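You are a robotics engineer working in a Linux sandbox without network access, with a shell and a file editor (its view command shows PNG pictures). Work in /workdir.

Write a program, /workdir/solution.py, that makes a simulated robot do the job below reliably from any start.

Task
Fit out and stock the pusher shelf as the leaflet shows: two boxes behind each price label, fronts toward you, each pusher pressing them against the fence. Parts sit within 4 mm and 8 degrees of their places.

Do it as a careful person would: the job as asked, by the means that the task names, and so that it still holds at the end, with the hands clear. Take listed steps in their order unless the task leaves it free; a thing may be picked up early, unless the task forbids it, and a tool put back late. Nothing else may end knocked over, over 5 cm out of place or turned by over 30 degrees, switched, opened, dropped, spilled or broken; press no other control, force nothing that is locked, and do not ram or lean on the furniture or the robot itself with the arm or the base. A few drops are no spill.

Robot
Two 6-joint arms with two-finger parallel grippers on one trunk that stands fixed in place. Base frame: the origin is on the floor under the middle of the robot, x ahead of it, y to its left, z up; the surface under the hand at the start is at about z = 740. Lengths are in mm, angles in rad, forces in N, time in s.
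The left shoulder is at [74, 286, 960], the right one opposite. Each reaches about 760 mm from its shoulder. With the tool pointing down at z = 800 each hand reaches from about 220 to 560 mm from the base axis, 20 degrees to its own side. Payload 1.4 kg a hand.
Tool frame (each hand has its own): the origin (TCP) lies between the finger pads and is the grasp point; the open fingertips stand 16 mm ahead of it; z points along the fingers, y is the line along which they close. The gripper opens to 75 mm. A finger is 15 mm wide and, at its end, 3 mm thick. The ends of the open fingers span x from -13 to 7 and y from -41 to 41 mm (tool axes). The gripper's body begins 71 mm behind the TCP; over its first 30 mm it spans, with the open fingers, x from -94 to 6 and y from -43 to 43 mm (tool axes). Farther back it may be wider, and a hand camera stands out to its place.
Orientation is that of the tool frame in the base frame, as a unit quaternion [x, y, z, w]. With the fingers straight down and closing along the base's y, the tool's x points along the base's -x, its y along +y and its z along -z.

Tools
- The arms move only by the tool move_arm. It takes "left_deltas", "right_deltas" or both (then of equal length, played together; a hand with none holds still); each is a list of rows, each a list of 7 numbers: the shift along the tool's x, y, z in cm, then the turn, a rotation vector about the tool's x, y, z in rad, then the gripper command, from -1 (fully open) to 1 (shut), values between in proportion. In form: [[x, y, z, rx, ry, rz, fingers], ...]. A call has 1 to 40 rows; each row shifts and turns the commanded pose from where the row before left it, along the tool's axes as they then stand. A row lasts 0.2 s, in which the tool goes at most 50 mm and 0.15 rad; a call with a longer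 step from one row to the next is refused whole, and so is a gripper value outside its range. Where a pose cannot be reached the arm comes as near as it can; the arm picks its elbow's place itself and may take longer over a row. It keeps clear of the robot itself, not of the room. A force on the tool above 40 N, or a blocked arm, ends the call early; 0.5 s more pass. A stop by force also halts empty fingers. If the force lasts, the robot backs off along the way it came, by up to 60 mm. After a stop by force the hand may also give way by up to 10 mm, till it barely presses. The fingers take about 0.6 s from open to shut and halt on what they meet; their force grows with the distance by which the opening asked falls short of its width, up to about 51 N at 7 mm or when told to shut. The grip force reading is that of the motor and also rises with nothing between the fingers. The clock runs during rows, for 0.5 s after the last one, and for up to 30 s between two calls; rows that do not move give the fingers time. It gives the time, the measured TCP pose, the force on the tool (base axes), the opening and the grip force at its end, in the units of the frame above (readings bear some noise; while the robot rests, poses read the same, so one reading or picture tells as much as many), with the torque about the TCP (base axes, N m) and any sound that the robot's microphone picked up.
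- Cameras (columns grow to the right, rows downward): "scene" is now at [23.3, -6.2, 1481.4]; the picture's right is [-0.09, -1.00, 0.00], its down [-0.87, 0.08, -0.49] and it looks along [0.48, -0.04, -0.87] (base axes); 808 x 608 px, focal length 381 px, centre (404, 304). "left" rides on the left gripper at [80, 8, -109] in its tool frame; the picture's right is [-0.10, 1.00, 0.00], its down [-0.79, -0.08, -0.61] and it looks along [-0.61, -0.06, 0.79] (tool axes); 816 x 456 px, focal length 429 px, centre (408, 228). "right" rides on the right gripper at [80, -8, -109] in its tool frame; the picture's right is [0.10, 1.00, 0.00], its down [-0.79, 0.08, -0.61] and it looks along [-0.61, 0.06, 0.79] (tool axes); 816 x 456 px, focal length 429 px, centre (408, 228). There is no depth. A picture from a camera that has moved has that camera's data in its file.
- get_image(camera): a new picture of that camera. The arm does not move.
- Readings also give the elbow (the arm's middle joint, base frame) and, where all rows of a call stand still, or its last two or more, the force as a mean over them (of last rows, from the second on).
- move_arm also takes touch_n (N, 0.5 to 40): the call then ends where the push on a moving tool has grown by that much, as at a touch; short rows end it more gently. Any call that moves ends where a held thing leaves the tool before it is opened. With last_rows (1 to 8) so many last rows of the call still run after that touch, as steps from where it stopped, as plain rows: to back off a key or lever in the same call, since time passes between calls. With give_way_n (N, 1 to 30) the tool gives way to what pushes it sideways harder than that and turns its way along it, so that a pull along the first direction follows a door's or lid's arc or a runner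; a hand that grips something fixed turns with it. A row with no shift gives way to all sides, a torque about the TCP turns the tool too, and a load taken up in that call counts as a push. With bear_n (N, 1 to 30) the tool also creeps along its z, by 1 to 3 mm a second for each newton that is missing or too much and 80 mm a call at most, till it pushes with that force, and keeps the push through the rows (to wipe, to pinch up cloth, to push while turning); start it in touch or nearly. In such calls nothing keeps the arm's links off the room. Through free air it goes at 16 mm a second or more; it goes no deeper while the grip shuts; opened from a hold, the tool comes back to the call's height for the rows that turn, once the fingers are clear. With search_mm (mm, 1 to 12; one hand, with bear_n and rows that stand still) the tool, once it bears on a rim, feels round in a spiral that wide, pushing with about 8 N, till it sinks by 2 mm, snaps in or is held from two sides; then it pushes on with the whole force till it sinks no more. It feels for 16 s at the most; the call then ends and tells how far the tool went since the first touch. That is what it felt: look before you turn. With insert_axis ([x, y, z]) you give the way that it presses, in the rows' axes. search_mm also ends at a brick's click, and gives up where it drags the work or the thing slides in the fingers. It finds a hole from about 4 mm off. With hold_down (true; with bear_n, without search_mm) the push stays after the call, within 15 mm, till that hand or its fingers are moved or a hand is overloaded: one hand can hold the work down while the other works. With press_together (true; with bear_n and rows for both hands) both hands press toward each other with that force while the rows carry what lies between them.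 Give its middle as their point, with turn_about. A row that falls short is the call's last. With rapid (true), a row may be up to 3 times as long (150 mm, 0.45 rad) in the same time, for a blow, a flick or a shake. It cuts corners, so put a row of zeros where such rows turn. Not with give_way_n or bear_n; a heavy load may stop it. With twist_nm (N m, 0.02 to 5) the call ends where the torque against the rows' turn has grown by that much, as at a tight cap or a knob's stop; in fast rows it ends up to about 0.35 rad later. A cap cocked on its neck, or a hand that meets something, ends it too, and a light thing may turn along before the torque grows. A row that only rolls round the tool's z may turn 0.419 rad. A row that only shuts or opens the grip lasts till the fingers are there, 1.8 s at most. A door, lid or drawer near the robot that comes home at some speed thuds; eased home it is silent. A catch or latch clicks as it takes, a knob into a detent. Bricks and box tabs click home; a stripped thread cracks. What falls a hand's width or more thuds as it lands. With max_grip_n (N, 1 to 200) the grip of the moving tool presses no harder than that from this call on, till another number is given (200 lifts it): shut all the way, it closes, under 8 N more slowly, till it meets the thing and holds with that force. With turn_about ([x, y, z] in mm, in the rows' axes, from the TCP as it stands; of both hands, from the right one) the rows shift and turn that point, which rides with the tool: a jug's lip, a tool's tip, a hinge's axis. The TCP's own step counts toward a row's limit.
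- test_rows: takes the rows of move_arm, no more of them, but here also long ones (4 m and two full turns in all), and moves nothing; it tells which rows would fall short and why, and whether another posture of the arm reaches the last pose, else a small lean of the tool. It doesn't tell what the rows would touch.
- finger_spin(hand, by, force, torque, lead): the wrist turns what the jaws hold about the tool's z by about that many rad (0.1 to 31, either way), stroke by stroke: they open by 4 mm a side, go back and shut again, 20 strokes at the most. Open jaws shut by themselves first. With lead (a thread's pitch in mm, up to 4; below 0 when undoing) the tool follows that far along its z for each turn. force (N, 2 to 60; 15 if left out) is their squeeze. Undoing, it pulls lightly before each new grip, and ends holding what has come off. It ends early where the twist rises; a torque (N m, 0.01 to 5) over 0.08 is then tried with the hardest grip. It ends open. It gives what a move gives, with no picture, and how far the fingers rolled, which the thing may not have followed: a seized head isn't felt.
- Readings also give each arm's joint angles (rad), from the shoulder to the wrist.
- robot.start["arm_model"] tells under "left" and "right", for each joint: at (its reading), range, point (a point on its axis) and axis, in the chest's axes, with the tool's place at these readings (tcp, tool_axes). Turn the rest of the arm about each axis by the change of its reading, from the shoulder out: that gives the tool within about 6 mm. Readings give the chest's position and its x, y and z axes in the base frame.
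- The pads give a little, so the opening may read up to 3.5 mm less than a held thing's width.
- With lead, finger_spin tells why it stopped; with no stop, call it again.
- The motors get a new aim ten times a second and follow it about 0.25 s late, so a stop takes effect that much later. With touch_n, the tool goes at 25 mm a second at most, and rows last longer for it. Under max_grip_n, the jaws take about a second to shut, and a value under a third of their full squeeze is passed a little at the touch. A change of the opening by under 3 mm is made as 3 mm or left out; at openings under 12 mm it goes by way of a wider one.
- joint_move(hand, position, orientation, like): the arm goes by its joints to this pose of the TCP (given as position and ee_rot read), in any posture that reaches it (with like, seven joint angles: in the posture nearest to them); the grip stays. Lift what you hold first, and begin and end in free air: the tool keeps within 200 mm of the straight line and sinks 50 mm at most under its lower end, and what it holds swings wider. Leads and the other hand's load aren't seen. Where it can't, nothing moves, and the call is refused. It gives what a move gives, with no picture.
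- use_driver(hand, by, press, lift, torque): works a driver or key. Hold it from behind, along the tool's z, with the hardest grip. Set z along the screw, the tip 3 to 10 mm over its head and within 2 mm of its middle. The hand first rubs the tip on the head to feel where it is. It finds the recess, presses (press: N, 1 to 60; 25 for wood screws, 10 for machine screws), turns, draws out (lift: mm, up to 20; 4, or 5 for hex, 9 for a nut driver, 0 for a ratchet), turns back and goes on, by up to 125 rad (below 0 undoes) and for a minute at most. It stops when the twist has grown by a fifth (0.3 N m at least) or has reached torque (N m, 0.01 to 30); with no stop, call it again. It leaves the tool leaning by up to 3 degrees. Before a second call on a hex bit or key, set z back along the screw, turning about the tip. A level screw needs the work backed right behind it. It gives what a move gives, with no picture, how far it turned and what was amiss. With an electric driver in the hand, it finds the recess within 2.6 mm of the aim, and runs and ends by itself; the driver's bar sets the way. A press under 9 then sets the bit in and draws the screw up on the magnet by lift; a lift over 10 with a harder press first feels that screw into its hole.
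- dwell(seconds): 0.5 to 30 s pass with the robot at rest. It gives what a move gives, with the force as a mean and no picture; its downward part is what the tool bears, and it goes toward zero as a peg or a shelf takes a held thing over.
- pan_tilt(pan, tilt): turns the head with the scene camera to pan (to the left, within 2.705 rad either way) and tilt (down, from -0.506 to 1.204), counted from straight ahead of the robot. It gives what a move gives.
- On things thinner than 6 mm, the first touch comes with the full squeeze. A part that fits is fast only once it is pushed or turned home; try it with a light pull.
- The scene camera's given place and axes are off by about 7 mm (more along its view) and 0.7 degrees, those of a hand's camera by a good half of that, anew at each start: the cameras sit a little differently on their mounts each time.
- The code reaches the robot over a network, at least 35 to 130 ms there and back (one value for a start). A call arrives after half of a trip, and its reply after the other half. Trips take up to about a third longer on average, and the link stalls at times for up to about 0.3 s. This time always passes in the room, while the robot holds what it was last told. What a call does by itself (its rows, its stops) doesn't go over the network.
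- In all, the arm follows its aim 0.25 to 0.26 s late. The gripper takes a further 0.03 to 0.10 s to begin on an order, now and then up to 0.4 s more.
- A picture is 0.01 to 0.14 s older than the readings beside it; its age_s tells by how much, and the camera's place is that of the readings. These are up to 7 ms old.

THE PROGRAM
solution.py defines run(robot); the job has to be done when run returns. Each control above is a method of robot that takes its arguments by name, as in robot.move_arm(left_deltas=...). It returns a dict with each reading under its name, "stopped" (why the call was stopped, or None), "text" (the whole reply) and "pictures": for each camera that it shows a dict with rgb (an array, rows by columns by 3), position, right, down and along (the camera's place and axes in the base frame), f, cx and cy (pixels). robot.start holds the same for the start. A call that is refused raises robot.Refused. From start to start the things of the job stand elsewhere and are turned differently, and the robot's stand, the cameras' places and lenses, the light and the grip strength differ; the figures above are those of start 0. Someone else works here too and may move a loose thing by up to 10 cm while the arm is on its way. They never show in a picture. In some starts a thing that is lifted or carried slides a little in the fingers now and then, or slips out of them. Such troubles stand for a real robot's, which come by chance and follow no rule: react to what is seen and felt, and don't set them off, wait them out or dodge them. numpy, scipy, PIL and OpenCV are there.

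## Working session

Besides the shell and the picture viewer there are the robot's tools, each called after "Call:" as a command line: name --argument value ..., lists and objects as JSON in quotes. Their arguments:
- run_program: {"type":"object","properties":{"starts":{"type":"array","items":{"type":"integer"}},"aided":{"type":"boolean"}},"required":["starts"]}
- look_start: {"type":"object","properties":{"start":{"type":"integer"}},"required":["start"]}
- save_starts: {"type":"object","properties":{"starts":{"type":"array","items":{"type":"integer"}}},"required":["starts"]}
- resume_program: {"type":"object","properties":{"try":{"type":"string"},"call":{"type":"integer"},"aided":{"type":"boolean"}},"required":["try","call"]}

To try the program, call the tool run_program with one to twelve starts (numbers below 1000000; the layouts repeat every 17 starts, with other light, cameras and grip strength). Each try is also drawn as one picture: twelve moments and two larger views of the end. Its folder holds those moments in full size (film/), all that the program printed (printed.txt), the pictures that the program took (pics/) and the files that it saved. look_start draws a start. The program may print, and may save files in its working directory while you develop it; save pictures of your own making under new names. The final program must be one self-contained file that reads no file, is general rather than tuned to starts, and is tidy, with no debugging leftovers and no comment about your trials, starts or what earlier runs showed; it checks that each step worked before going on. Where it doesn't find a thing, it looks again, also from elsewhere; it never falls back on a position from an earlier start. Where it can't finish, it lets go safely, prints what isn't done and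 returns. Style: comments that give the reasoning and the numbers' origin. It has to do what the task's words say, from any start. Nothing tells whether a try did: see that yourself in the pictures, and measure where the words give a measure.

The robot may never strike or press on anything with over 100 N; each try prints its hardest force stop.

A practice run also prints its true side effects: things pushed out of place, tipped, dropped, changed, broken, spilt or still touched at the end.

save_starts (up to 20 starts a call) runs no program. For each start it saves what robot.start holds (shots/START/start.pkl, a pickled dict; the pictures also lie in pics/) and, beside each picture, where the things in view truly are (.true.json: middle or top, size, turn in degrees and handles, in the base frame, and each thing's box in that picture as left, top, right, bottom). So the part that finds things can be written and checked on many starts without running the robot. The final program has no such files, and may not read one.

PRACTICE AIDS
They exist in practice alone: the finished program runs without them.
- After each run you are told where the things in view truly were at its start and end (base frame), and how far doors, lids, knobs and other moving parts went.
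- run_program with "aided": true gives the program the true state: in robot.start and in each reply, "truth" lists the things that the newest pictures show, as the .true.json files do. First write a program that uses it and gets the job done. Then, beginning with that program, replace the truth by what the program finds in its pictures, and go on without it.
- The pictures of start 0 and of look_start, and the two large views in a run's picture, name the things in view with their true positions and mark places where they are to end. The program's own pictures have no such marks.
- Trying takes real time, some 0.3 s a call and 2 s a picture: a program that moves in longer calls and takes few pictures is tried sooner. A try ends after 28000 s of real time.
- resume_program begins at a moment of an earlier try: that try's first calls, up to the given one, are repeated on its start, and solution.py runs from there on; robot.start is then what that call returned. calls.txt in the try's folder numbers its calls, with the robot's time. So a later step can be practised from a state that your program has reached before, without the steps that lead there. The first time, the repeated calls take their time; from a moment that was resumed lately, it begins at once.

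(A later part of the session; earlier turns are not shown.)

```bash
cd /workdir; ls; wc -l src/*.py dev/*.py; cat dev/build.sh; cat src/a_geometry.py
```

```text
bak
dev
pics
runs
shots
solution.py
src
start0
   147 src/a_geometry.py
   129 src/b_shapes.py
   220 src/c_vision.py
   196 src/d_arm.py
   325 src/e_planning.py
   235 src/f_finding.py
   323 src/g_job.py
    25 dev/aided.py
    28 dev/ba.py
    39 dev/ba1.py
    17 dev/ba2.py
    31 dev/ba3.py
    51 dev/ba4.py
    29 dev/ba5.py
     9 dev/ba6.py
    40 dev/base0.py
    54 dev/base1.py
    10 dev/collect.py
    18 dev/data.py
    48 dev/dbg.py
    23 dev/e1.py
    20 dev/e2.py
    14 dev/e3.py
    18 dev/e4.py
    21 dev/findtest.py
    34 dev/kin.py
     9 dev/layouts.py
  1575 dev/lib.py
    78 dev/log.py
    11 dev/mont.py
    34 dev/plan.py
   111 dev/vis0.py
    14 dev/zoom.py
  3936 total
#!/bin/bash
# usage: build.sh [extra files]  -> solution.py ; always refreshes dev/lib.py
cd /workdir
cat src/[a-z]_*.py > dev/lib.py
if [ -n "$1" ]; then cat dev/lib.py dev/dbg.py "$@" > solution.py; else cp dev/lib.py solution.py; fi
python3 -m py_compile solution.py && rm -rf __pycache__
"""Fit out and stock the pusher shelf.

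The leaflet's steps: four dividers, the fence, the price strip, the pushers back until they lock,
a first row of boxes, a second row, and the pushers let forward against the boxes.

The parts fit with about 1 mm of play while the arms' readings are off by up to 10 mm and
6 degrees, so everything rests on matching the edges of known shapes in the pictures. The shelf
is the reference: each arm learns its own errors from looks at it.
Lengths are in mm. A pose is a 4x4 matrix; a twist is a shift followed by a rotation vector.
"""
import collections
import functools
import itertools

import cv2
import numpy as np
from scipy.ndimage import maximum_filter
from scipy.spatial import ConvexHull
from scipy.spatial.transform import Rotation

DEG = np.pi / 180
TABLE = 740.0                                   # height of the table top
SIDE = {"left": 1, "right": -1}


# ------------------------------------------------------------------ poses

def pose(p=(0, 0, 0), R=np.eye(3)):
    p, R = np.asarray(p, float), np.asarray(R, float)
    T = np.zeros(np.broadcast_shapes(p.shape[:-1], R.shape[:-2]) + (4, 4))
    T[..., :3, :3], T[..., :3, 3], T[..., 3, 3] = R, p, 1
    return T


def shift(x=0, y=0, z=0):
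    return pose(np.stack(np.broadcast_arrays(x, y, z), -1))


def turn(axis, angle):
    """Rotation about x, y or z (0, 1, 2); the angle may be an array."""
    T = pose(np.zeros(np.shape(angle) + (3,)))
    i, j = (axis + 1) % 3, (axis + 2) % 3
    T[..., i, i] = T[..., j, j] = np.cos(angle)
    T[..., j, i], T[..., i, j] = np.sin(angle), -np.sin(angle)
    return T


def inv(T):
    R = np.swapaxes(T[..., :3, :3], -1, -2)
    return pose(-(R @ T[..., :3, 3:])[..., 0], R)


def put(T, points):
    return points @ T[:3, :3].T + T[:3, 3]


def put_all(poses, points):
    return points @ np.swapaxes(poses[..., :3, :3], -1, -2) + poses[..., None, :3, 3]


def twist(v):
    return pose(v[:3], Rotation.from_rotvec(v[3:]).as_matrix())


def untwist(T):
    return np.r_[T[:3, 3], Rotation.from_matrix(T[:3, :3]).as_rotvec()]


def blend(A, B, share):
    return A @ twist(untwist(inv(A) @ B) * share)


def spread(mm, degrees):
    """Covariance of a twist from its standard deviations."""
    return np.diag(np.r_[np.broadcast_to(mm, 3), np.broadcast_to(degrees, 3) * DEG] ** 2)


def standing(x, y, yaw, z=TABLE):
    return shift(x, y, z) @ turn(2, yaw)


def yaw_of(T):
    return np.arctan2(T[..., 1, 0], T[..., 0, 0])


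DOWN = turn(1, np.pi)                           # fingers down, closing along y


# ------------------------------------------------------------------ arm kinematics
# Link lengths and ranges are those of robot.start["arm_model"], without its locked third joint.

Q_LOW = np.array([-2.58, -1.535, 0.24, -1.535, 0.035, -2.059])   # the elbow is straight at 0.24
Q_HIGH = np.array([3.01, 2.059, 3.054, 1.535, 3.106, 2.059])
UPPER_ARM, FOREARM, ELBOW_BEND = 264.0, np.hypot(245, 60), np.arctan2(60, 245)
WRIST_DROP = 74.0
TCP = np.array([44.0, 0, 166.3])                # from the wrist's last two axes, in tool axes


def links(side, q):
    """Poses of shoulder, elbow, wrist and tool for the joint angles q."""
    q = np.moveaxis(np.asarray(q, float), -1, 0)
    shoulder = shift(60, 300 * side, 960) @ turn(2, -side * q[0]) @ shift(x=20) @ turn(1, q[1])
    elbow = shoulder @ shift(z=UPPER_ARM) @ turn(1, q[2] - np.pi / 2)
    wrist = elbow @ shift(245, 0, 60) @ turn(1, q[3] - np.pi / 2)
    tool = (wrist @ shift(z=-WRIST_DROP) @ turn(0, side * (q[4] - np.pi / 2))
            @ turn(2, side * q[5]) @ DOWN @ shift(*TCP))
    return shoulder, elbow, wrist, tool


def solve_joints(side, T):
    """Joint angles for tool poses, elbow up. Out of reach the elbow falls below its range."""
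    w = (T @ np.r_[-TCP, 1])[..., :3] - [60, 300 * side, 960]
    swing = np.arctan2(w[..., 1], w[..., 0])
    M = turn(2, -swing) @ T @ DOWN
    pitch = np.arctan2(M[..., 0, 2], M[..., 2, 2])
    r = np.hypot(w[..., 0], w[..., 1]) - 20 + WRIST_DROP * np.sin(pitch)
    z = w[..., 2] + WRIST_DROP * np.cos(pitch)
    d = np.hypot(r, z)
    inner = np.clip((UPPER_ARM ** 2 + FOREARM ** 2 - d * d) / (2 * UPPER_ARM * FOREARM), -1, 1)
    bend = np.pi - np.arccos(inner)
    lift = np.arctan2(r, z) - np.arctan2(FOREARM * np.sin(bend), UPPER_ARM + FOREARM * np.cos(bend))
    elbow = bend + ELBOW_BEND - np.maximum(d - UPPER_ARM - FOREARM, 0) / 100
    return np.stack([-side * swing, lift, elbow, pitch + np.pi - lift - elbow,
                     np.pi / 2 - side * np.arcsin(np.clip(M[..., 1, 2], -1, 1)),
                     side * np.arctan2(M[..., 1, 0], M[..., 1, 1])], -1)


def joint_room(q):
    """Angle left to the nearest joint limit. A nearly straight elbow steers badly."""
    room = np.minimum(q - Q_LOW, Q_HIGH - q)
    return np.minimum(room.min(-1), room[..., 2] - 0.25)


def gravity_torques(side, q, load):
    """Torques (N m) on the joints from estimated link masses and the load (kg) in the fingers."""
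    shoulder, elbow, wrist, tool = links(side, q)
    s, e, w, t = (T[..., :3, 3] for T in (shoulder, elbow, wrist, tool))
    hand = (tool @ [-40, 0, -110, 1])[..., :3]
    masses = [(1.2, (s + e) / 2), (1.0, (e + w) / 2), (0.4, w), (0.9, hand), (load, t)]
    pivot = (wrist @ [0, 0, -WRIST_DROP, 1])[..., :3]
    joints = [(s, shoulder[..., :3, 1]), (e, shoulder[..., :3, 1]), (w, shoulder[..., :3, 1]),
              (pivot, side * wrist[..., :3, 0])]
    torques = np.zeros(np.shape(q))
    for k, (point, axis) in enumerate(joints):
        lever = sum(m * (c - point) for m, c in masses[min(k, 3):])
        torques[..., k + 1] = 9.81e-3 * (lever[..., 0] * axis[..., 1] - lever[..., 1] * axis[..., 0])
    return torques
```

```bash
cd /workdir; cat src/b_shapes.py; cat src/c_vision.py
```

```text
# ------------------------------------------------------------------ shapes

def block(x, y, z):
    return np.array(list(itertools.product(x, y, z)), float)


def across(outline, y):
    """Prism from an outline in x and z."""
    return np.array([(x, side, z) for x, z in outline for side in y], float)


class Shape:
    """A union of convex solids, each given by its corners. Faces of one tint that lie flush
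    show no edge between them."""

    def __init__(self, solids, tints=None):
        planes, first, edges, tint, count = [], [], [], [], 0
        for k, corners in enumerate(solids):
            faces = ConvexHull(corners).equations
            faces = faces[np.unique(faces.round(4) + 0.0, axis=0, return_index=True)[1]]
            on = (np.abs(corners @ faces[:, :3].T + faces[:, 3]) < 1e-3).astype(int)
            edges += list(np.argwhere(np.triu(on @ on.T >= 2, 1)) + count)
            first.append(len(planes))
            planes += list(faces)
            tint += [tints[k] if tints else 0] * len(faces)
            count += len(corners)
        self.solids, self.corners = solids, np.vstack(solids)
        self.planes, self.first, self.edges, self.tint = map(np.array, (planes, first, edges, tint))
        self.owner = np.searchsorted(self.first, np.arange(len(planes)), "right") - 1
        self.low, self.high = self.corners.min(0), self.corners.max(0)

    def hit(self, origin, rays):
        """How far along each ray the shape is met (inf: not at all), and on which face."""
        depth, face = np.full(len(rays), np.inf), np.zeros(len(rays), int)
        a, b = ((bound - origin) / (rays + 1e-12) for bound in (self.low - 1, self.high + 1))
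        near = np.nonzero(np.minimum(a, b).max(1) < np.maximum(a, b).min(1))[0]
        if len(near):
            slope = rays[near] @ self.planes[:, :3].T + 1e-12
            reach = -(self.planes[:, :3] @ origin + self.planes[:, 3]) / slope
            inward = np.where(slope < 0, reach, -np.inf)
            enter = np.maximum.reduceat(inward, self.first, 1)
            leave = np.minimum.reduceat(np.where(slope > 0, reach, np.inf), self.first, 1)
            enter[(enter > leave) | (enter < 0)] = np.inf
            depth[near] = enter.min(1)
            face[near] = np.where(self.owner == enter.argmin(1)[:, None], inward, -np.inf).argmax(1)
        return depth, face


# The kit's measures come from fitting these shapes to close pictures from all sides.
# Shelf axes: x away from the robot, y to the left, the origin on the table.
FLOOR, DECK = 10.0, 22.0                        # heights of the slots' floor and of the lanes
POCKET_X, POCKET_YS = 74, (163, 37, -89, -163)
FENCE_X, RIB_X = -19.2, -41.15
FENCE_FACE = FENCE_X + 1.8                      # where the boxes' fronts end up
LANES = {"rose": 100, "tea": -26, "plaster": -126}   # as the price labels read from the left
PRINTED = ("strip", *LANES)                     # the things that have a front
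PUSHER_X, PUSHER_LOCK = -7.65, 134.5            # its plate at rest, and its way to the lock


def shelf_shape():
    wide, high = (-179.2, 179.2), (FLOOR, DECK)
    solids = [block((-48, 166.7), wide, (0, FLOOR)),
              block((RIB_X - 1, RIB_X + 1), (-160, 160), (FLOOR, 26.8))]
    solids += [block(x, wide, high) for x in ((-31.2, -26.4), (-12, -9.1), (156.7, 166.7))]
    solids += [block((-26.4, -12), (170.6 * s, 179.2 * s), high) for s in (-1, 1)]
    rims = [wide[1]] + [y + 9.4 * s for y in POCKET_YS for s in (1, -1)] + [wide[0]]
    solids += [block((-9.1, 156.7), rims[k:k + 2], high) for k in range(0, 10, 2)]
    tracks = [block((-7, 153.7), (y - 5.9, y + 5.9), (DECK - 1, DECK + 0.05)) for y in LANES.values()]
    return Shape(solids + tracks, [0] * len(solids) + [1] * 3)


def pusher_shape():
    angles = (np.arange(8) + 0.5) * np.pi / 4
    spring = across(np.c_[15.45 + 12.1 * np.cos(angles), 39.5 + 12.1 * np.sin(angles)], (-10, 10))
    return Shape([block((-2.35, 2.35), (-21.4, 21.4), (23, 93.7)),
                  block((2.35, 31.35), (-15.9, 15.9), (23, 26.8)), spring], [0, 0, 1])


def slab(length, thickness, z):
    return block((-length / 2, length / 2), (-thickness / 2, thickness / 2), z)


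# Loose things stand on z = 0 with their length along x; a printed front faces their -y.
SHAPES = {
    "shelf": shelf_shape(),
    "pusher": pusher_shape(),
    "leaflet": Shape([np.array([(x, y + back, z) for x in (-211, 211) for back in (0, 1)
                                for y, z in ((-84.4, 1), (66, 263))], float)]),
    "divider": Shape([slab(163, 16, (0, 12)),
                      across([(-80, 12), (80, 12), (80, 50), (66, 66), (-66, 66), (-80, 50)],
                             (-1.45, 1.45))]),
    "fence": Shape([slab(340, 12, (0, 12)), slab(340, 3.6, (12, 46))]),
    "strip": Shape([slab(328, 10.8, (0, 30))]),
    "rose": Shape([slab(118, 42, (0, 82))]),
    "tea": Shape([slab(118, 42, (0, 82))]),
    "plaster": Shape([slab(66, 40, (0, 90))]),
}

# Sections of a finger from the tip up: z, x range, y range outward from the pad's tip.
FINGER = [(14.8, (-5.6, 6.5), (0, 2.8)), (-12.1, (-29.3, 6.6), (0.8, 7.5)),
          (-48, (-52, 6.8), (1.9, 22.3)), (-63, (-92, 6.8), (2.3, 22.5))]


def finger_solids(opening):
    solids = []
    for s in (-1, 1):
        rings = [block(x, s * (opening / 2 + np.array(y)), [z]) for z, x, y in FINGER]
        solids += [np.vstack(rings[k:k + 2]) for k in range(3)]
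    return solids


def hand_solids(opening):
    """Fingers, their slides, the gripper's body, its motor and the camera on its stick."""
    half = opening / 2 + 23
    return finger_solids(opening) + [
        block((-94, 7), (-half, half), (-72, -54)), block((-94, 6), (-43, 43), (-101, -71)),
        block((-78, -10), (-34, 34), (-170, -101)), block((-10, 75), (-14, 14), (-128, -112)),
        block((68, 108), (-24, 24), (-140, -98))]


class Thing:
    """A shape at a pose T. C is the covariance of a twist in its own axes; None: it is fixed."""

    def __init__(self, kind, T, C=None, shape=None):
        self.kind, self.T, self.C, self.shape = kind, T, C, shape or SHAPES[kind]
        self.home = None                        # the step that has put it in its place
        self.front_known = False


# ------------------------------------------------------------------ matching edges in pictures

class View:
    """A picture, its camera's pose T with covariance C, and a mask of what the robot hides."""

    def __init__(self, picture):
        self.rgb = picture["rgb"]
        self.image = cv2.GaussianBlur(self.rgb.astype(np.float32), (0, 0), 0.6)
        self.f, self.centre = picture["f"], np.array([picture["cx"], picture["cy"]]) - 0.5
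        u, _, v = np.linalg.svd(np.array([picture[k] for k in ("right", "down", "along")]).T)
        self.given = pose(picture["position"], u @ v)
        self.T, self.C = self.given, spread(6, 0.6)
        self.size = np.array(self.rgb.shape[1::-1])
        self.hidden = np.zeros(self.rgb.shape[:2], bool)

    def pixels(self, points):
        P = put(inv(self.T), points)
        return self.centre + self.f * P[..., :2] / np.maximum(P[..., 2:], 1)

    def rays(self, uv):
        return np.c_[(uv - self.centre) / self.f, np.ones(len(uv))] @ self.T[:3, :3].T

    def on_level(self, uv, z):
        rays = self.rays(uv)
        return self.T[:3, 3] + rays * ((z - self.T[2, 3]) / np.minimum(rays[:, 2:], -1e-3))

    def shows(self, uv):
        ok = (uv > 4).all(-1) & (uv < self.size - 5).all(-1)
        ok[ok] = ~self.hidden[uv[ok][:, 1].astype(int), uv[ok][:, 0].astype(int)]
        return ok

    def colours(self, uv):
        flat = uv.reshape(-1, 2).astype(np.float32)
        grid = np.resize(flat, (len(flat) // 1024 + 1, 1024, 2))   # remap limits its map's sides
        found = cv2.remap(self.image, grid, None, cv2.INTER_CUBIC, borderMode=cv2.BORDER_REPLICATE)
        return found.reshape(-1, 3)[:len(flat)].reshape(uv.shape[:-1] + (3,))

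    def cover(self, solids, margin=0):
        """Mask of the pixels that convex solids (corners in base axes) cover."""
        mask = np.zeros(self.hidden.shape, np.uint8)
        for corners in solids:
            P = put(inv(self.T), corners)
            front, back = P[P[:, 2] >= 8], P[P[:, 2] < 8]
            if len(front):
                share = (front[:, None, 2:] - 8) / (front[:, None, 2:] - back[:, 2:])
                P = np.vstack([front, (front[:, None] + share * (back - front[:, None])).reshape(-1, 3)])
                uv = self.centre + self.f * P[:, :2] / P[:, 2:]
                cv2.fillConvexPoly(mask, cv2.convexHull(uv.round().astype(np.int32)), 1)
        return cv2.dilate(mask, np.ones((2 * margin + 1,) * 2)) > 0

    def cast(self, uv, things):
        """Depth, surface normal and surface number of what each pixel shows."""
        rays = self.rays(uv)
        depth, normal, surface = np.full(len(uv), 1e5), np.zeros((len(uv), 3)), np.full(len(uv), -1)
        for k, thing in enumerate(things):
            R = thing.T[:3, :3]
            d, face = thing.shape.hit((self.T[:3, 3] - thing.T[:3, 3]) @ R, rays @ R)
            m = d < depth
            depth[m], normal[m] = d[m], thing.shape.planes[face[m], :3] @ R.T
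            surface[m] = 2 * k + thing.shape.tint[face[m]]
        return depth, normal, surface

    def edges(self, thing, things, gap=6):
        """Points on the visible edges of a thing: edge number, place in the thing's axes,
        pixel, and the edge's normal in the picture (pointing outward on the outline)."""
        A, B = (thing.shape.corners[thing.shape.edges[:, k]] for k in (0, 1))
        M = inv(self.T) @ thing.T
        scale = self.f / np.maximum(put(M, (A + B) / 2)[:, 2], 100)
        count = np.clip(np.linalg.norm(B - A, axis=1) * scale / gap + 0.5, 0, 200).astype(int)
        edge = np.repeat(np.arange(len(count)), count)
        share = (np.arange(len(edge)) - np.repeat(np.cumsum(count) - count, count) + 0.5) / count[edge]
        X = A[edge] + (B - A)[edge] * share[:, None]
        P, along = put(M, X), (B - A)[edge] @ M[:3, :3].T
        z = np.maximum(P[:, 2:], 1)
        uv = self.centre + self.f * P[:, :2] / z
        tangent = along[:, :2] - P[:, :2] / z * along[:, 2:]
        length = np.linalg.norm(tangent, axis=1, keepdims=True) + 1e-9
        n = tangent[:, ::-1] * [-1, 1] / length
        ok = (z[:, 0] > 30) & self.shows(uv) & ((length * self.f / z)[:, 0] > 4)
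        edge, X, z, uv, n = edge[ok], X[ok], z[ok, 0], uv[ok], n[ok]
        # An edge shows where the rays just beside it meet different surfaces, one of them at it.
        (d1, n1, s1), (d2, n2, s2) = (self.cast(uv + k * n, things) for k in (-0.03, 0.03))
        ok = np.abs(np.minimum(d1, d2) - z) < 0.6 + 0.002 * z
        ok &= (s1 != s2) | ((n1 * n2).sum(1) < 0.95) | (np.abs(d1 - d2) > 4)
        n = n * np.where(d1 > d2, -1, 1)[:, None]
        twins = np.unique(np.c_[uv[ok] / 2, 2 * n[ok] ** 2].round(), axis=0, return_index=True)[1]
        ok = np.nonzero(ok)[0][np.sort(twins)]
        return edge[ok], X[ok], uv[ok], n[ok], np.abs(d1 - d2)[ok] > 1e4

    def steps(self, uv, n, reach):
        """Brightness steps along each normal: their offsets, and strengths from 0 to 1."""
        k = np.arange(-reach - 1.5, reach + 1.6, 0.5)
        line = uv[:, None] + k[:, None] * n[:, None]
        beside = (n[:, ::-1] * [1, -1])[:, None]
        profile = sum(self.colours(line + a * beside) for a in (-3, -1.5, 0, 1.5, 3)) / 5
        slope = np.sqrt(((profile[:, 2:] - profile[:, :-2]) ** 2).mean(2))
        a, b, c = slope[:, :-2], slope[:, 1:-1], slope[:, 2:]
        peak = (b > a) & (b >= c) & (b > 1.5)       # grain alone gives steps of about 1
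        offset = k[2:-2] + 0.25 * peak * (a - c) / np.minimum(a - 2 * b + c, -1e-6)
        return offset, peak * b / (b + 5)

    def edge_field(self, blur):
        """Per pixel, the doubled direction of the brightness slope, saturating with its size."""
        root = np.sqrt(np.maximum(self.image, 0))
        gx, gy = (cv2.Sobel(root, cv2.CV_32F, *order) / 8 for order in ((1, 0), (0, 1)))
        xx, yy, xy = ((a * b).mean(2) for a, b in ((gx, gx), (gy, gy), (gx, gy)))
        field = np.dstack([xx - yy, 2 * xy]) / (xx + yy + 0.2 ** 2)[..., None]
        field[self.hidden] = 0
        return cv2.GaussianBlur(field, (0, 0), blur)


def doubled(n):
    return np.stack([n[..., 0] ** 2 - n[..., 1] ** 2, 2 * n[..., 0] * n[..., 1]], -1)


def fit(view, used, things, widths=(4, 2.5, 1.5, 1, 0.7), outline_only=False, expected={}):
    """Move the camera and the loose things among `used`, as far as their covariances allow, until
    their edges lie on the picture's. Each round looks for steps within a narrower width (pixels).
    Updates poses and covariances; returns for each thing how well its edges match (0 to 1) and
    how many points of them show. `expected` holds poses to stay near, if not those to start from."""
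    free = [view] + [t for t in used if t.C is not None]
    starts, size = [expected.get(b, b.T) for b in free], 6 * len(free)
    prior = np.zeros((size, size))
    for k, b in enumerate(free):
        prior[6 * k:6 * k + 6, 6 * k:6 * k + 6] = np.linalg.inv(b.C + spread(1e-3, 1e-4))
    for width in widths:
        parts = []
        for k, thing in enumerate(used):
            edge, X, uv, n, outline = view.edges(thing, things)
            if outline_only:
                edge, X, uv, n = edge[outline], X[outline], uv[outline], n[outline]
            M = inv(view.T) @ thing.T
            P = put(M, X)
            slope = view.f / P[:, 2:] * np.c_[n, -(n * P[:, :2]).sum(1) / P[:, 2]]
            J = np.zeros((len(X), size))
            J[:, :6] = -np.c_[slope, np.cross(P, slope)]
            if thing.C is not None:
                at, own = 6 * free.index(thing), slope @ M[:3, :3]
                J[:, at:at + 6] = np.c_[own, np.cross(X, own)]
            # Points on one edge share their errors, so a long edge counts less than its points.
            parts.append((J, uv, n, 1 / (2 + np.bincount(edge)[edge] / 10), np.full(len(X), k)))
        J, uv, n, trust, owner = (np.concatenate(column) for column in zip(*parts))
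        offset, strength = view.steps(uv, n, int(2 * width + 2))
        moved = np.concatenate([untwist(inv(T) @ b.T) for T, b in zip(starts, free)])
        x, each = np.zeros(size), np.arange(len(J))
        for _ in range(5):
            match = strength * np.exp(-0.5 * ((offset - (J @ x)[:, None]) / width) ** 2)
            best = match.argmax(1)
            weighted = J.T * (match[each, best] * trust / width ** 2)
            H = weighted @ J + prior
            x = np.linalg.solve(H, weighted @ offset[each, best] - prior @ moved)
        for k, b in enumerate(free):
            b.T = b.T @ twist(x[6 * k:6 * k + 6])
    C = np.linalg.inv(H)
    for k, b in enumerate(free):
        b.C = C[6 * k:6 * k + 6, 6 * k:6 * k + 6]
    counts = np.bincount(owner, minlength=len(used))
    return np.bincount(owner, match[each, best], len(used)) / np.maximum(counts, 1), counts


def aim_camera(view, used, things, reach, rolls, tries=5):
    """Fit a camera whose pose is too uncertain for `fit` alone: slide the expected edges over the
    picture by up to `reach` pixels at several rolls, and refine the best few places."""
    found = [view.edges(t, things, 12) for t in used]
    X = np.vstack([put(t.T, f[1]) for t, f in zip(used, found)])
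    direction = doubled(np.vstack([f[3] for f in found]))
    if len(X) < 10:
        return 0.0
    T0, C0, pad = view.T, view.C, reach + 80
    field = np.pad(view.edge_field(2.5), ((pad, pad), (pad, pad), (0, 0)))
    depth, places = np.median(put(inv(T0), X)[:, 2]), []
    for roll in rolls:
        view.T = T0 @ turn(2, roll * DEG)
        at = view.pixels(X).round().astype(int).clip(-70, view.size + 70) + pad
        score = sum(field[v - reach:v + reach + 1:3, u - reach:u + reach + 1:3] @ d
                    for (u, v), d in zip(at, direction)).astype(np.float32)
        for j, i in np.argwhere(score == cv2.dilate(score, np.ones((3, 3)))):
            du, dv = (3 * i - reach) / view.f, (3 * j - reach) / view.f
            # The camera is off both in place and in direction; let each explain a part.
            step = np.r_[-0.3 * depth * du, -0.3 * depth * dv, 0, 0.65 * dv, -0.65 * du, 0]
            places.append((score[j, i], view.T @ twist(step)))
    results = []
    for _, T in sorted(places, key=lambda p: -p[0])[:tries]:
        view.T, view.C = T, C0
        match, counts = fit(view, used, things, (5, 3, 2, 1.2, 0.7))
        results.append((match @ counts / max(counts.sum(), len(X)), view.T))
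    match, view.T = max(results, key=lambda r: r[0])
    view.C = C0
    return match


def locate(view, thing, things, mm, degrees, tries=3):
    """Find a thing near its pose, within so many mm and degrees on the level: score a grid of
    poses, and fit the best few. The camera stays. Returns the match and the number of points."""
    T0, camera = thing.T, (view.T, view.C)
    _, X, _, n, _ = view.edges(thing, things, 8)
    if len(X) < 8:
        return 0.0, 0
    pixel = np.median(put(inv(view.T) @ T0, X)[:, 2]) / view.f
    step = max(2 * pixel, mm / 9)
    shifts = np.arange(-mm, mm + 0.1, step)
    angles = np.linspace(-degrees, degrees, 2 * int(degrees * DEG * thing.shape.high[0] / step) + 3) * DEG
    grid = np.meshgrid(shifts, shifts, angles, indexing="ij")
    poses = pose(T0[:3, 3]) @ standing(*grid, 0) @ pose(R=T0[:3, :3])
    uv = view.pixels(put_all(poses, X))
    u, v = np.moveaxis(uv.round().astype(int).clip(0, view.size - 1), -1, 0)
    score = (view.edge_field(0.6 * step / pixel)[v, u] * doubled(n)).sum(-1).mean(-1)
    score -= 0.02 * (grid[0] ** 2 + grid[1] ** 2) / mm ** 2
    peaks = np.flatnonzero(score == maximum_filter(score, 3))
    results = []
    for k in peaks[np.argsort(-score.flat[peaks])[:tries]]:
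        thing.T, thing.C = poses.reshape(-1, 4, 4)[k], spread((mm / 2, mm / 2, 0), (0, 0, degrees / 2))
        view.T, view.C = camera
        match, counts = fit(view, [thing], things, (2.5, 1.5, 1, 0.7), expected={thing: T0})
        results.append((match[0] * min(1, counts[0] * 6 / (len(X) * 8)), counts[0], thing.T))
    view.T, view.C = camera
    match, count, thing.T = max(results, key=lambda r: r[0])
    return match, count
```

```bash
cd /workdir; cat src/d_arm.py; cat src/e_planning.py
```

```text
# ------------------------------------------------------------------ the arms

class Trouble(Exception):
    """A step went wrong in a way that a fresh look and another try may mend."""


def check(condition, trouble):
    if not condition:
        raise Trouble(trouble)


class Arm:
    """One arm, steered by its true poses. Its errors are learnt with a Kalman filter: the seat of
    its base (6 numbers), joint offsets (6), sag per torque (6) and the camera's seat (6)."""

    SAG = np.array([0, 0.06, 0.12, 1.0, 1.0, 0]) * DEG          # usual values, per N m
    SCATTER = spread(0.5, 0.15)                                 # what the model leaves unexplained
    DRIFT = np.diag(np.r_[[0.4] * 3, np.zeros(6), [0.1 * DEG] * 3, np.zeros(12)] ** 2)   # with each swing

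    def __init__(self, robot, name):
        self.robot, self.name, self.side = robot, name, SIDE[name]
        self.held, self.grip, self.load = None, None, 0.0       # thing, its pose in the tool, kg
        self.strain = np.zeros(6)                               # by how much moves have fallen short
        self.x = np.r_[np.zeros(12), self.SAG, np.zeros(6)]
        self.P = np.diag(np.r_[[12] * 3, [0.7 * DEG] * 3, np.array([1, 1, 1, 3, 3, 3]) * DEG,
                               0.7 * self.SAG + 1e-5, 3, 3, 5, [0.3 * DEG] * 3] ** 2)
        self.take(robot.start)
        self.fingers = -1.0
        self.mount = inv(self.read) @ View(robot.start["pictures"][name]).given

    def take(self, reply):
        """Note the readings. The joint angles tell the tool's turn more finely than ee_rot."""
        angles = np.delete(reply[self.name + "_joint angles"], 2)
        self.read = pose(reply[self.name + "_position"], links(self.side, angles)[3][:3, :3])
        self.q = solve_joints(self.side, self.read)
        self.opening = reply[self.name + "_gripper_width"]
        self.force = np.array(reply[self.name + "_contact_force"])
        self.text, self.stopped = reply["text"], reply["stopped"]

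    def base(self, x):
        seat = shift(60, 300 * self.side, 900)
        return seat @ twist(x[:6]) @ inv(seat)

    def joint_errors(self, q, x):
        return x[6:12] + x[12:18] * gravity_torques(self.side, q, self.load)

    def true_links(self, q, x=None):
        x = self.x if x is None else x
        return [self.base(x) @ T for T in links(self.side, q + self.joint_errors(q, x))]

    @property
    def T(self):
        """The tool's true pose."""
        return self.true_links(self.q)[3]

    @property
    def camera_seat(self):
        return self.mount @ twist(self.x[18:])

    def joints_for(self, T):
        """The readings at which the tool is truly at T."""
        q = solve_joints(self.side, inv(self.base(self.x)) @ T)
        return q - self.joint_errors(q - self.x[6:12], self.x)

    def room(self, T):
        return joint_room(self.joints_for(T))

    def solids(self):
        """Rough hulls of the whole arm, for masking it in pictures."""
        *joints, tool = self.true_links(self.q)
        ball = block(*[(-48, 48)] * 3)
        balls = [put(T, ball) for T in joints + [tool @ shift(*-TCP)]]
        return ([np.vstack(balls[k:k + 2]) for k in range(3)]
                + [put(tool, s) for s in hand_solids(self.opening)])

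    # ---- learning

    def camera_model(self, q):
        """The camera's true pose at these readings, and its slopes by the error numbers."""
        def camera(x):
            return self.true_links(q, x)[3] @ self.mount @ twist(x[18:])
        T = camera(self.x)
        return T, np.array([untwist(inv(T) @ camera(self.x + d)) for d in 1e-5 * np.eye(24)]).T * 1e5

    def look(self):
        """A hand picture, placed by what is known of the arm."""
        view = View(self.robot.get_image(camera=self.name)["pictures"][self.name])
        view.q = solve_joints(self.side, view.given @ inv(self.mount))
        view.T, slopes = self.camera_model(view.q)
        view.C = slopes @ self.P @ slopes.T + self.SCATTER
        view.expected = view.T, view.C
        tool = view.T @ inv(self.camera_seat)
        view.hidden = view.cover([put(tool, s) for s in hand_solids(self.opening)[:8]], 4)
        return view

    def learn(self, view):
        """Take over what a fit against the shelf has told about the camera's pose."""
        T0, C0 = view.expected
        gain = self.P @ self.camera_model(view.q)[1].T @ np.linalg.inv(C0)
        self.x = self.x + gain @ untwist(inv(T0) @ view.T)
        self.P = self.P - gain @ (C0 - view.C) @ gain.T

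    def find_fingers(self):
        """Learn the camera's seat from the fingers' outline. Returns how well that matched."""
        view = self.look()
        view.hidden[:] = False
        view.hidden[335:] = True                # below this row the slides join the outline
        # The fingers are the darkest thing in sight; clipping the rest removes its edges.
        view.T = self.camera_seat
        inside = view.cover(finger_solids(self.opening)) & ~view.hidden
        view.image = np.minimum(view.image, 1.7 * np.percentile(view.image[inside], 60))
        fingers = Thing("fingers", pose(), shape=Shape(finger_solids(self.opening)))
        T0, view.C = view.T, self.P[18:, 18:].copy()
        C0 = view.C
        for widths in ((20, 14, 10, 7, 5, 3), (2, 1.2, 0.7)):
            # Wide rounds only bring the outline near; the covariance must not hold them back.
            view.C = C0 * (25 if widths[0] > 2 else 1)
            match = fit(view, [fingers], [fingers], widths, outline_only=True)[0][0]
        if match > 0.45:
            C = view.C + spread(0.2, 0.05)
            gain = self.P[:, 18:] @ np.linalg.inv(C0)
            self.x = self.x + gain @ untwist(inv(T0) @ view.T)
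            self.P = self.P - gain @ (C0 - C) @ gain.T
        return match

    # ---- moving

    def rows_through(self, readings, step):
        """Rows that lead from the first reading through the others, at most `step` mm each."""
        rows, (at, *readings) = [], readings
        for T in readings:
            v = untwist(inv(at) @ T)
            n = int(max(np.linalg.norm(v[:3]) / step, np.linalg.norm(v[3:]) / 0.14)) + 1
            for k in range(n):
                along = twist(v * k / n)[:3, :3].T @ v[:3]
                rows.append([*(along / n / 10), *(v[3:] / n), self.fingers])
            at = T
        return rows

    def play(self, rows, **options):
        rows = [[float(number) for number in row] for row in rows]
        for k in range(0, len(rows), 40):
            self.take(self.robot.move_arm(**{self.name + "_deltas": rows[k:k + 40]}, **options))
            if self.held is not None:
                self.held.T = self.T @ self.grip
            if self.stopped:
                break
        return self.stopped

    def still(self, count=1):
        return [[0, 0, 0, 0, 0, 0, self.fingers]] * count

    def move(self, *poses, step=30, **options):
        """Straight moves through true poses. Returns why it stopped early, or None."""
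        readings = [self.read] + [links(self.side, self.joints_for(T))[3] for T in poses]
        stopped = self.play(self.rows_through(readings, step), **options)
        self.strain = np.zeros(6) if stopped else self.strain + untwist(inv(self.read) @ readings[-1])
        return stopped

    def relax(self):
        """Take back what the moves since the last `settle` have fallen short by, so that the tool
        no longer presses on what stopped it."""
        self.play(self.rows_through([self.read, self.read @ twist(-self.strain)], 10))
        self.strain = np.zeros(6)

    def swing(self, *postures):
        """Move evenly in the joints, which stays within their ranges."""
        readings, q = [self.read], self.q
        self.P = self.P + self.DRIFT
        for goal in postures:
            between = q + (goal - q) * np.linspace(0, 1, 60)[:, None]
            T = links(self.side, between)[3]
            steps = [untwist(d) for d in inv(T[:-1]) @ T[1:]]
            rows = sum(max(np.linalg.norm(v[:3]) / 42, np.linalg.norm(v[3:]) / 0.125) for v in steps)
            n = int(rows) + 1
            readings += list(links(self.side, q + (goal - q) * np.arange(1, n + 1)[:, None] / n)[3])
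            q = goal
        return self.play(self.rows_through(readings, 49))

    def miss(self, T):
        """How far the tool is from T: mm and degrees."""
        v = untwist(inv(self.T) @ T)
        return np.linalg.norm(v[:3]), np.linalg.norm(v[3:]) / DEG

    def settle(self, T, mm=0.7, degrees=0.3, tries=4):
        """Friction leaves the tool short of its command; add the rest until it is there."""
        for _ in range(tries):
            if np.all(np.less(self.miss(T), (mm, degrees))) or self.move(T):
                break
        self.strain = np.zeros(6)

    def open_to(self, width, **options):
        self.fingers = float(np.clip(1 - width / 37.5, -1, 1))
        return self.play(self.still(2), **options)


# ------------------------------------------------------------------ room to move

TIGHT, ROOMY, WIDE = 1, 6, 14                   # clearances: the least, the wanted, and in travel


def skin(solids, gap=7):
    """Points along the edges of eight-cornered solids, and more thinly over their faces."""
    points = []
    for corners in solids:
        cube = corners.reshape(2, 2, 2, 3)
        counts = [int(np.linalg.norm(np.diff(cube, axis=k), axis=-1).max() / gap) + 1 for k in range(3)]
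        index = np.indices(np.add(counts, 1)).reshape(3, -1).T
        outer = ((index == 0) | (index == counts)).sum(1)
        share = (index / counts)[(outer > 1) | ((outer == 1) & ((index % 3 == 0).sum(1) > 1))]
        weights = np.stack([1 - share, share], -1)
        points.append(np.einsum("ni,nj,nk,ijkc->nc", *weights.swapaxes(0, 1), cube))
    return np.vstack(points)


@functools.cache
def hand_points(opening):
    return skin(hand_solids(opening))


@functools.cache
def own_points(kind):
    return skin([block(*zip(s.min(0), s.max(0))) for s in SHAPES[kind].solids])


def solids_of(things):
    return [put(t.T, s) for t in things for s in t.shape.solids]


class Relief:
    """Heights of solids that stand on the table, grown by a clearance. What is clear of them
    can also rise straight up."""

    CORNER, CELLS = np.array([-100, -850]), np.array([1100, 1700])      # a cell is 1 mm wide

    def __init__(self, solids):
        height = np.full(self.CELLS, TABLE, np.float32)
        for corners in solids:
            cells = self.cells(corners)
            low, high = cells.min(0), cells.max(0) + 1
            inside = cv2.fillConvexPoly(np.zeros(high - low, np.uint8),
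                                        cv2.convexHull((cells - low)[:, ::-1].astype(np.int32)), 1) > 0
            faces = ConvexHull(corners).equations
            faces = faces[faces[:, 2] > 0.3]
            xy = self.CORNER + low + np.argwhere(inside)
            top = (-(xy @ faces[:, :2].T + faces[:, 3]) / faces[:, 2]).min(1)
            patch = height[low[0]:high[0], low[1]:high[1]]
            patch[inside] = np.maximum(patch[inside], top)
        self.heights = {c: cv2.dilate(height, np.ones((2 * c + 1,) * 2)) for c in (TIGHT, ROOMY, WIDE)}

    def cells(self, points):
        return (points[..., :2] - self.CORNER + 0.5).astype(int).clip(0, self.CELLS - 1)

    def gap(self, T, points, clearance=TIGHT):
        """For each pose, how high the lowest of its points stays above the relief."""
        P = put_all(T, points)
        at = self.cells(P)
        return (P[..., 2] - self.heights[clearance][at[..., 0], at[..., 1]]).min(-1)


# The robot's own stand: its plate, the post of the head and the feet of the arms.
STAND = [block((-80, 160), (-425, 425), (TABLE, 895)), block((-80, 0), (-45, 45), (TABLE, 1500))]
STAND += [block((0, 125), (300 * s - 60, 300 * s + 60), (TABLE, 1000)) for s in (-1, 1)]


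def detours(arm, q):
    """Postures above q by which a move can leave it or come to it."""
    T = links(arm.side, q)[3]
    out = T[:3, 3] * [1, 1, 0] - [60, 300 * arm.side, 0]
    out /= np.linalg.norm(out)
    found = [q]
    for up in (40, 90, 160):
        for back in (0, 15, 35, 60, 100, -40):
            raised = solve_joints(arm.side, pose(np.array([0, 0, up]) - back * out) @ T)
            if joint_room(raised) > 0.03:
                found.append(raised)
                break
    return found + [q - [0, angle, 0, 0, 0, 0] for angle in (0.2, 0.45)]


def route(arm, goal, points, relief):
    """Postures that take the points of hand and load to the goal posture, or None. Only near its
    two ends may the way come closer to things than the wide clearance."""
    ends = [arm.true_links(q)[3] for q in (arm.q, goal)]

    def clear(a, b):
        q = a + (b - a) * np.linspace(0, 1, int(np.abs(b - a).sum() / 0.03) + 2)[:, None]
        T = arm.true_links(q)[3]
        far = np.minimum(*(np.abs((T - end)[:, :2]).dot([150, 150, 150, 1]).max(1) for end in ends)) > 25
        return (relief.gap(T, points) > 0).all() and (relief.gap(T[far], points, WIDE) > WIDE).all()

    starts = [q for q in detours(arm, arm.q) if clear(arm.q, q)]
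    goals = [q for q in detours(arm, goal) if clear(q, goal)]
    for a, b in sorted(itertools.product(starts, goals),
                       key=lambda p: np.linalg.norm(np.diff([arm.q, *p, goal], axis=0), axis=1).sum()):
        for middle in ([], [(a + b) / 2 - [0, 0.3, 0, 0, 0, 0]]):
            way = [a] + middle + [b]
            if all(map(clear, way, way[1:])):
                return [q for q, last in zip(way + [goal], [arm.q] + way) if q is not last]
    return None


def looks_at(arm, target, distances):
    """Reachable tool poses whose camera has the target in the part of its picture that the
    fingers leave free."""
    ray = arm.mount[:3, :3] @ [0, -0.27, 0.96]
    T = np.array([pose(target) @ turn(2, yaw * DEG) @ turn(1, -tilt * DEG) @ turn(0, roll * DEG) @ DOWN
                  @ pose(-arm.mount[:3, 3] - distance * ray)
                  for yaw in range(-180, 180, 20) for tilt in (-20, 0, 15, 30)
                  for roll in (-30, -15, 0, 15, 30) for distance in distances])
    return T[arm.room(T) > 0.1]


# ------------------------------------------------------------------ choosing grips

# Ways to pinch: quarter turns from closing across the thickness, the width between the pads,
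# offsets along the thing, and the height of the TCP. Fence and strip are taken high, so that the
# fingertips stay above the shelf's walls and the fingers' thick part above the dividers.
PINCHES = {
    "divider": [(0, 2.9, (0, 25, 50), 49)],
    "fence": [(0, 3.6, range(0, 100, 10), 44)],
    "strip": [(0, 10.8, range(0, 100, 15), 30)],
    "rose": [(0, 42, (0, 15, 30, 42), 66)],
    "tea": [(0, 42, (0, 15, 30, 42), 66)],
    "plaster": [(0, 40, (0, 12), 74), (1, 66, (0,), 76)],
}
PICK_PLAY = (26, 14)                            # by how much the fingers open beyond the width
RISE = 45                                       # lifts the fingertips clear of any of these things
TIP = 15                                        # from the TCP to the fingertips
SLANTS = tuple(s * a for a in range(10, 41, 5) for s in (-1, 1))


class Grip:
    """The tool's pose in a thing's axes as it takes hold (`take`) and once the thing lies flat
    between the pads (`T`). The two differ for a slanted pinch, which lengthens the reach."""

    def __init__(self, kind, quarters, width, offset, height, tilt, slant=0):
        top, lean = SHAPES[kind].high[2], abs(slant) * DEG
        # A slanted pinch has one pad over a top edge and the other fingertip against a face.
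        depth = top - height + TIP - 0.55 * abs(slant)
        self.span = (width + depth * np.sin(lean)) / np.cos(lean)
        edge = turn(2, quarters * np.pi / 2) @ shift(offset, np.sign(slant) * width / 2, top)
        self.take, self.T = (edge @ turn(0, angle * DEG) @ shift(0, -np.sign(slant) * span / 2, TIP - depth)
                             @ turn(1, -tilt * DEG) @ DOWN for angle, span in ((slant, self.span), (0, width)))
        self.width, self.slant = width, slant
        self.release = max(width + (8 if width > 20 else 4), 13)     # the gripper skips narrower ones
        self.cost = (offset / 45) ** 2 + (tilt / 30) ** 2 + abs(slant) / 2 + quarters % 2


@functools.cache
def grips_for(kind, slants=(0,)):
    """`slants` are angles by which the pads may miss lying flat on the thing."""
    return [Grip(kind, quarters + half, width, offset, height, tilt, slant)
            for quarters, width, offsets, height in PINCHES[kind] for half in (0, 2)
            for offset in sorted({s * o for o in offsets for s in (-1, 1)})
            for tilt in (-30, -25, -20, -10, 0, 10, 20, 30, 40, 50) for slant in slants]


def hover(arm, T, rise):
    """Tool poses above T, and the lean (degrees) that they need to stay in reach, or inf."""
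    leans = np.array([0, 6, 12, 18])
    T = T[..., None, :, :]
    above = pose(T[..., :3, 3] + [0, 0, rise], (turn(1, -leans * DEG) @ T)[..., :3, :3])
    reached = arm.room(above) > 0.05
    first = reached.argmax(-1)
    return (np.take_along_axis(above, first[..., None, None, None], -3)[..., 0, :, :],
            np.where(reached.any(-1), leans[first], np.inf))


class Stop:
    """A pose T at which a thing is taken or left; the hand comes to it from `rise` above."""

    def __init__(self, T, rise=RISE, cost=0.0, exact=False):
        self.T, self.rise, self.cost, self.exact = T, rise, cost, exact


def reach_costs(arm, poses, holds, rise, exact=False):
    """Cost of each tool pose on a thing (columns) at each pose of it (rows); inf where out of reach."""
    T = poses[:, None] @ np.array(holds)
    room = arm.room(T)
    cost = np.full(room.shape, np.inf)
    ok = room > (0.1 if exact else 0.06)
    cost[ok] = 0.15 / room[ok] + hover(arm, T[ok], rise)[1] * (1000 if exact else 0.15)
    return np.where(cost < 100, cost, np.inf)


class Planner:
    """Finds how to bring one thing to a goal among the others, by way of the table if it has to
    change hands or be turned further than a wrist can."""

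    def __init__(self, arms, thing, others, ground):
        self.arms, self.thing, self.ground = arms, thing, ground
        self.others, self.itself = Relief(others), Relief(solids_of([thing]))

    def access(self, arm, T, rise, opening):
        """Cost of the closeness to other things on the way down to T; inf if the hand touches."""
        above = hover(arm, T, rise)[0]
        way, points = np.array([blend(T, above, k) for k in (0, 0.3, 0.6, 1)]), hand_points(round(opening))
        if self.others.gap(way, points).min() < 2:
            return np.inf
        return 2 * (self.others.gap(way, points, ROOMY).min() < 10)

    def opening(self, arm, grip):
        """The widest opening with which the hand gets astride the thing, and its cost."""
        T = self.thing.T @ grip.take
        for k, play in enumerate(PICK_PLAY):
            opening = min(grip.span + play, 75)
            if self.itself.gap(T, hand_points(round(opening))) > 2:
                cost = self.access(arm, T, RISE, opening) + k
                if cost < np.inf:
                    return opening, cost
        return 0, np.inf

    def leaving(self, arm, grip, stop):
        """Cost of letting go at a stop."""
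        if self.itself.gap(self.thing.T @ grip.T, hand_points(60)) < 2:
            return np.inf
        return self.access(arm, stop.T @ grip.T, stop.rise, grip.release)

    def ways(self, grips, stops=None):
        """The cheapest (cost, arm, grip, stop) to let go at one of the stops; without stops, to
        take the thing where it is."""
        found, holds = [], [g.T if stops else g.take for g in grips]
        places = stops or [Stop(self.thing.T)]
        for arm in self.arms:
            costs = np.vstack([reach_costs(arm, s.T[None], holds, s.rise, s.exact) + s.cost for s in places])
            costs += [g.cost for g in grips]
            done = set()
            for k in np.argsort(costs, None)[:np.isfinite(costs).sum()]:
                stop, grip = places[k // len(grips)], grips[k % len(grips)]
                if grip not in done and len(done) < 200:
                    extra = self.leaving(arm, grip, stop) if stops else self.opening(arm, grip)[1]
                    if extra < np.inf:
                        found.append((costs.flat[k] + extra, arm, grip, stop))
                        done.add(grip)
        return sorted(found, key=lambda way: way[0])

    def spots(self):
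        """Free poses on the part of the table that is known to be there."""
        low, high = self.ground.min(0), self.ground.max(0)
        T = standing(*np.mgrid[low[0]:high[0]:22, low[1]:high[1]:40, 0:2 * np.pi:np.pi / 8].reshape(3, -1))
        shape = self.thing.shape
        foot = block(*zip(shape.low[:2], shape.high[:2]), [0])
        rim = ConvexHull(self.ground).equations
        corners = put_all(T, foot)[..., :2]
        T = T[(corners @ rim[:, :2].T + rim[:, 2] < 0).all((1, 2))]
        base = skin([block(*zip(shape.low[:2] - 8, shape.high[:2] + 8), (0, 1))])
        return T[self.others.gap(T, base, ROOMY) > -1]

    def first_leg(self, goals):
        """The hand, the grip and the stop of the first carry toward one of the goals, or None."""
        grips = grips_for(self.thing.kind)
        takes, gives = self.ways(grips), self.ways(grips, goals)
        if not takes and self.thing.kind in LANES:
            takes = self.ways(grips_for(self.thing.kind, SLANTS))
        direct = [(a[0] + b[0], *b[1:]) for a in takes for b in gives if a[1:3] == b[1:3]]
        best = min(direct, key=lambda way: way[0], default=(np.inf,))
        if best[0] < 12 or not takes or not gives:
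            return best[1:] or None
        return self.relay(takes, gives, best[0]) or best[1:] or None

    def relay(self, takes, gives, limit=np.inf):
        """The hand and grip among `takes` and the spot on the table that best lead on to `gives`."""
        spots = self.spots()
        legs = [np.hstack([reach_costs(way[1], spots, [way[2].T], RISE) + way[0] for way in ways[:60]])
                for ways in (takes, gives)]
        # Clearance is dear to work out, so it is added only for the pair that looks best so far.
        checked = [np.zeros(leg.shape, bool) for leg in legs]
        for _ in range(1500):
            total = legs[0].min(1) + legs[1].min(1) + 4
            if not len(total) or total.min() >= limit:
                break
            at = total.argmin()
            pair = [leg[at].argmin() for leg in legs]
            if all(c[at, k] for c, k in zip(checked, pair)):
                return *takes[pair[0]][1:3], Stop(spots[at])
            for leg, c, k, ways in zip(legs, checked, pair, (takes, gives)):
                if not c[at, k]:
                    _, arm, grip, _ = ways[k]
                    leg[at, k] += self.access(arm, spots[at] @ grip.T, RISE, min(grip.width + PICK_PLAY[0], 75))
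                    c[at, k] = True
        return None

    def shove(self, distance):
        """The hand and the two tool poses between which its shut fingers move a pusher by this
        distance along its track, or None. The fingertips reach 16 mm down its plate."""
        lean, aside, roll = np.mgrid[0:51:7, -30:31:15, -105:106:35].reshape(3, -1) * DEG
        T = self.thing.T @ shift(z=78) @ turn(1, -lean) @ turn(0, aside) @ turn(2, roll) @ DOWN @ shift(z=-15)
        points, backs, sign = hand_points(0), np.arange(6, 44, 2), np.sign(distance)
        clear = np.array([self.itself.gap(shift(-sign * b) @ T, points, ROOMY) > 0 for b in backs])
        back = backs[clear.argmax(0)]
        starts = shift(-sign * back) @ T
        ends = shift(distance + sign * ROOMY) @ starts
        # The farther back the tips have to stay, the more of a ramp the finger is to the plate's edge.
        costs = np.where(clear.any(0), back / 4 + 2 * (lean ** 2 + aside ** 2), np.inf)
        found = []
        for arm in self.arms:
            reach = np.maximum(*(reach_costs(arm, P, [pose()], 35)[:, 0] for P in (starts, ends))) + costs
            for k in np.argsort(reach)[:min(np.isfinite(reach).sum(), 60)]:
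                way = np.array([blend(starts[k], ends[k], share) for share in np.linspace(0, 1, 12)])
                if self.others.gap(way, points, ROOMY).min() > 4:
                    found.append((reach[k], arm, starts[k], ends[k]))
                    break
        return min(found, key=lambda way: way[0])[1:] if found else None


def seat_goals(shelf, kind, y=0):
    """Where a part sits in the shelf. Dividers and the fence fit either way round."""
    x, yaws = {"divider": (POCKET_X, (0, 180)), "fence": (FENCE_X, (-90, 90)), "strip": (RIB_X, (-90,))}[kind]
    return [Stop(shelf.T @ standing(x, y, yaw * DEG, FLOOR), 30, exact=True) for yaw in yaws]


def lane_goals(shelf, kind, free_from):
    """Where a box may be let go in its lane, behind x = free_from. At the end of the arm's reach it
    leans toward the robot on its front edge, far less than the 24 degrees at which it would tip."""
    half, height = SHAPES[kind].high[1:]
    return [Stop(shelf.T @ shift(free_from + gap + height * np.sin(lean * DEG), LANES[kind], DECK)
                 @ turn(1, -lean * DEG) @ standing(half, 0, -np.pi / 2, 0), 64, lean / 3 + gap / 10)
            for lean in (0, 5, 10, 15) for gap in (3, 14, 20)]
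```

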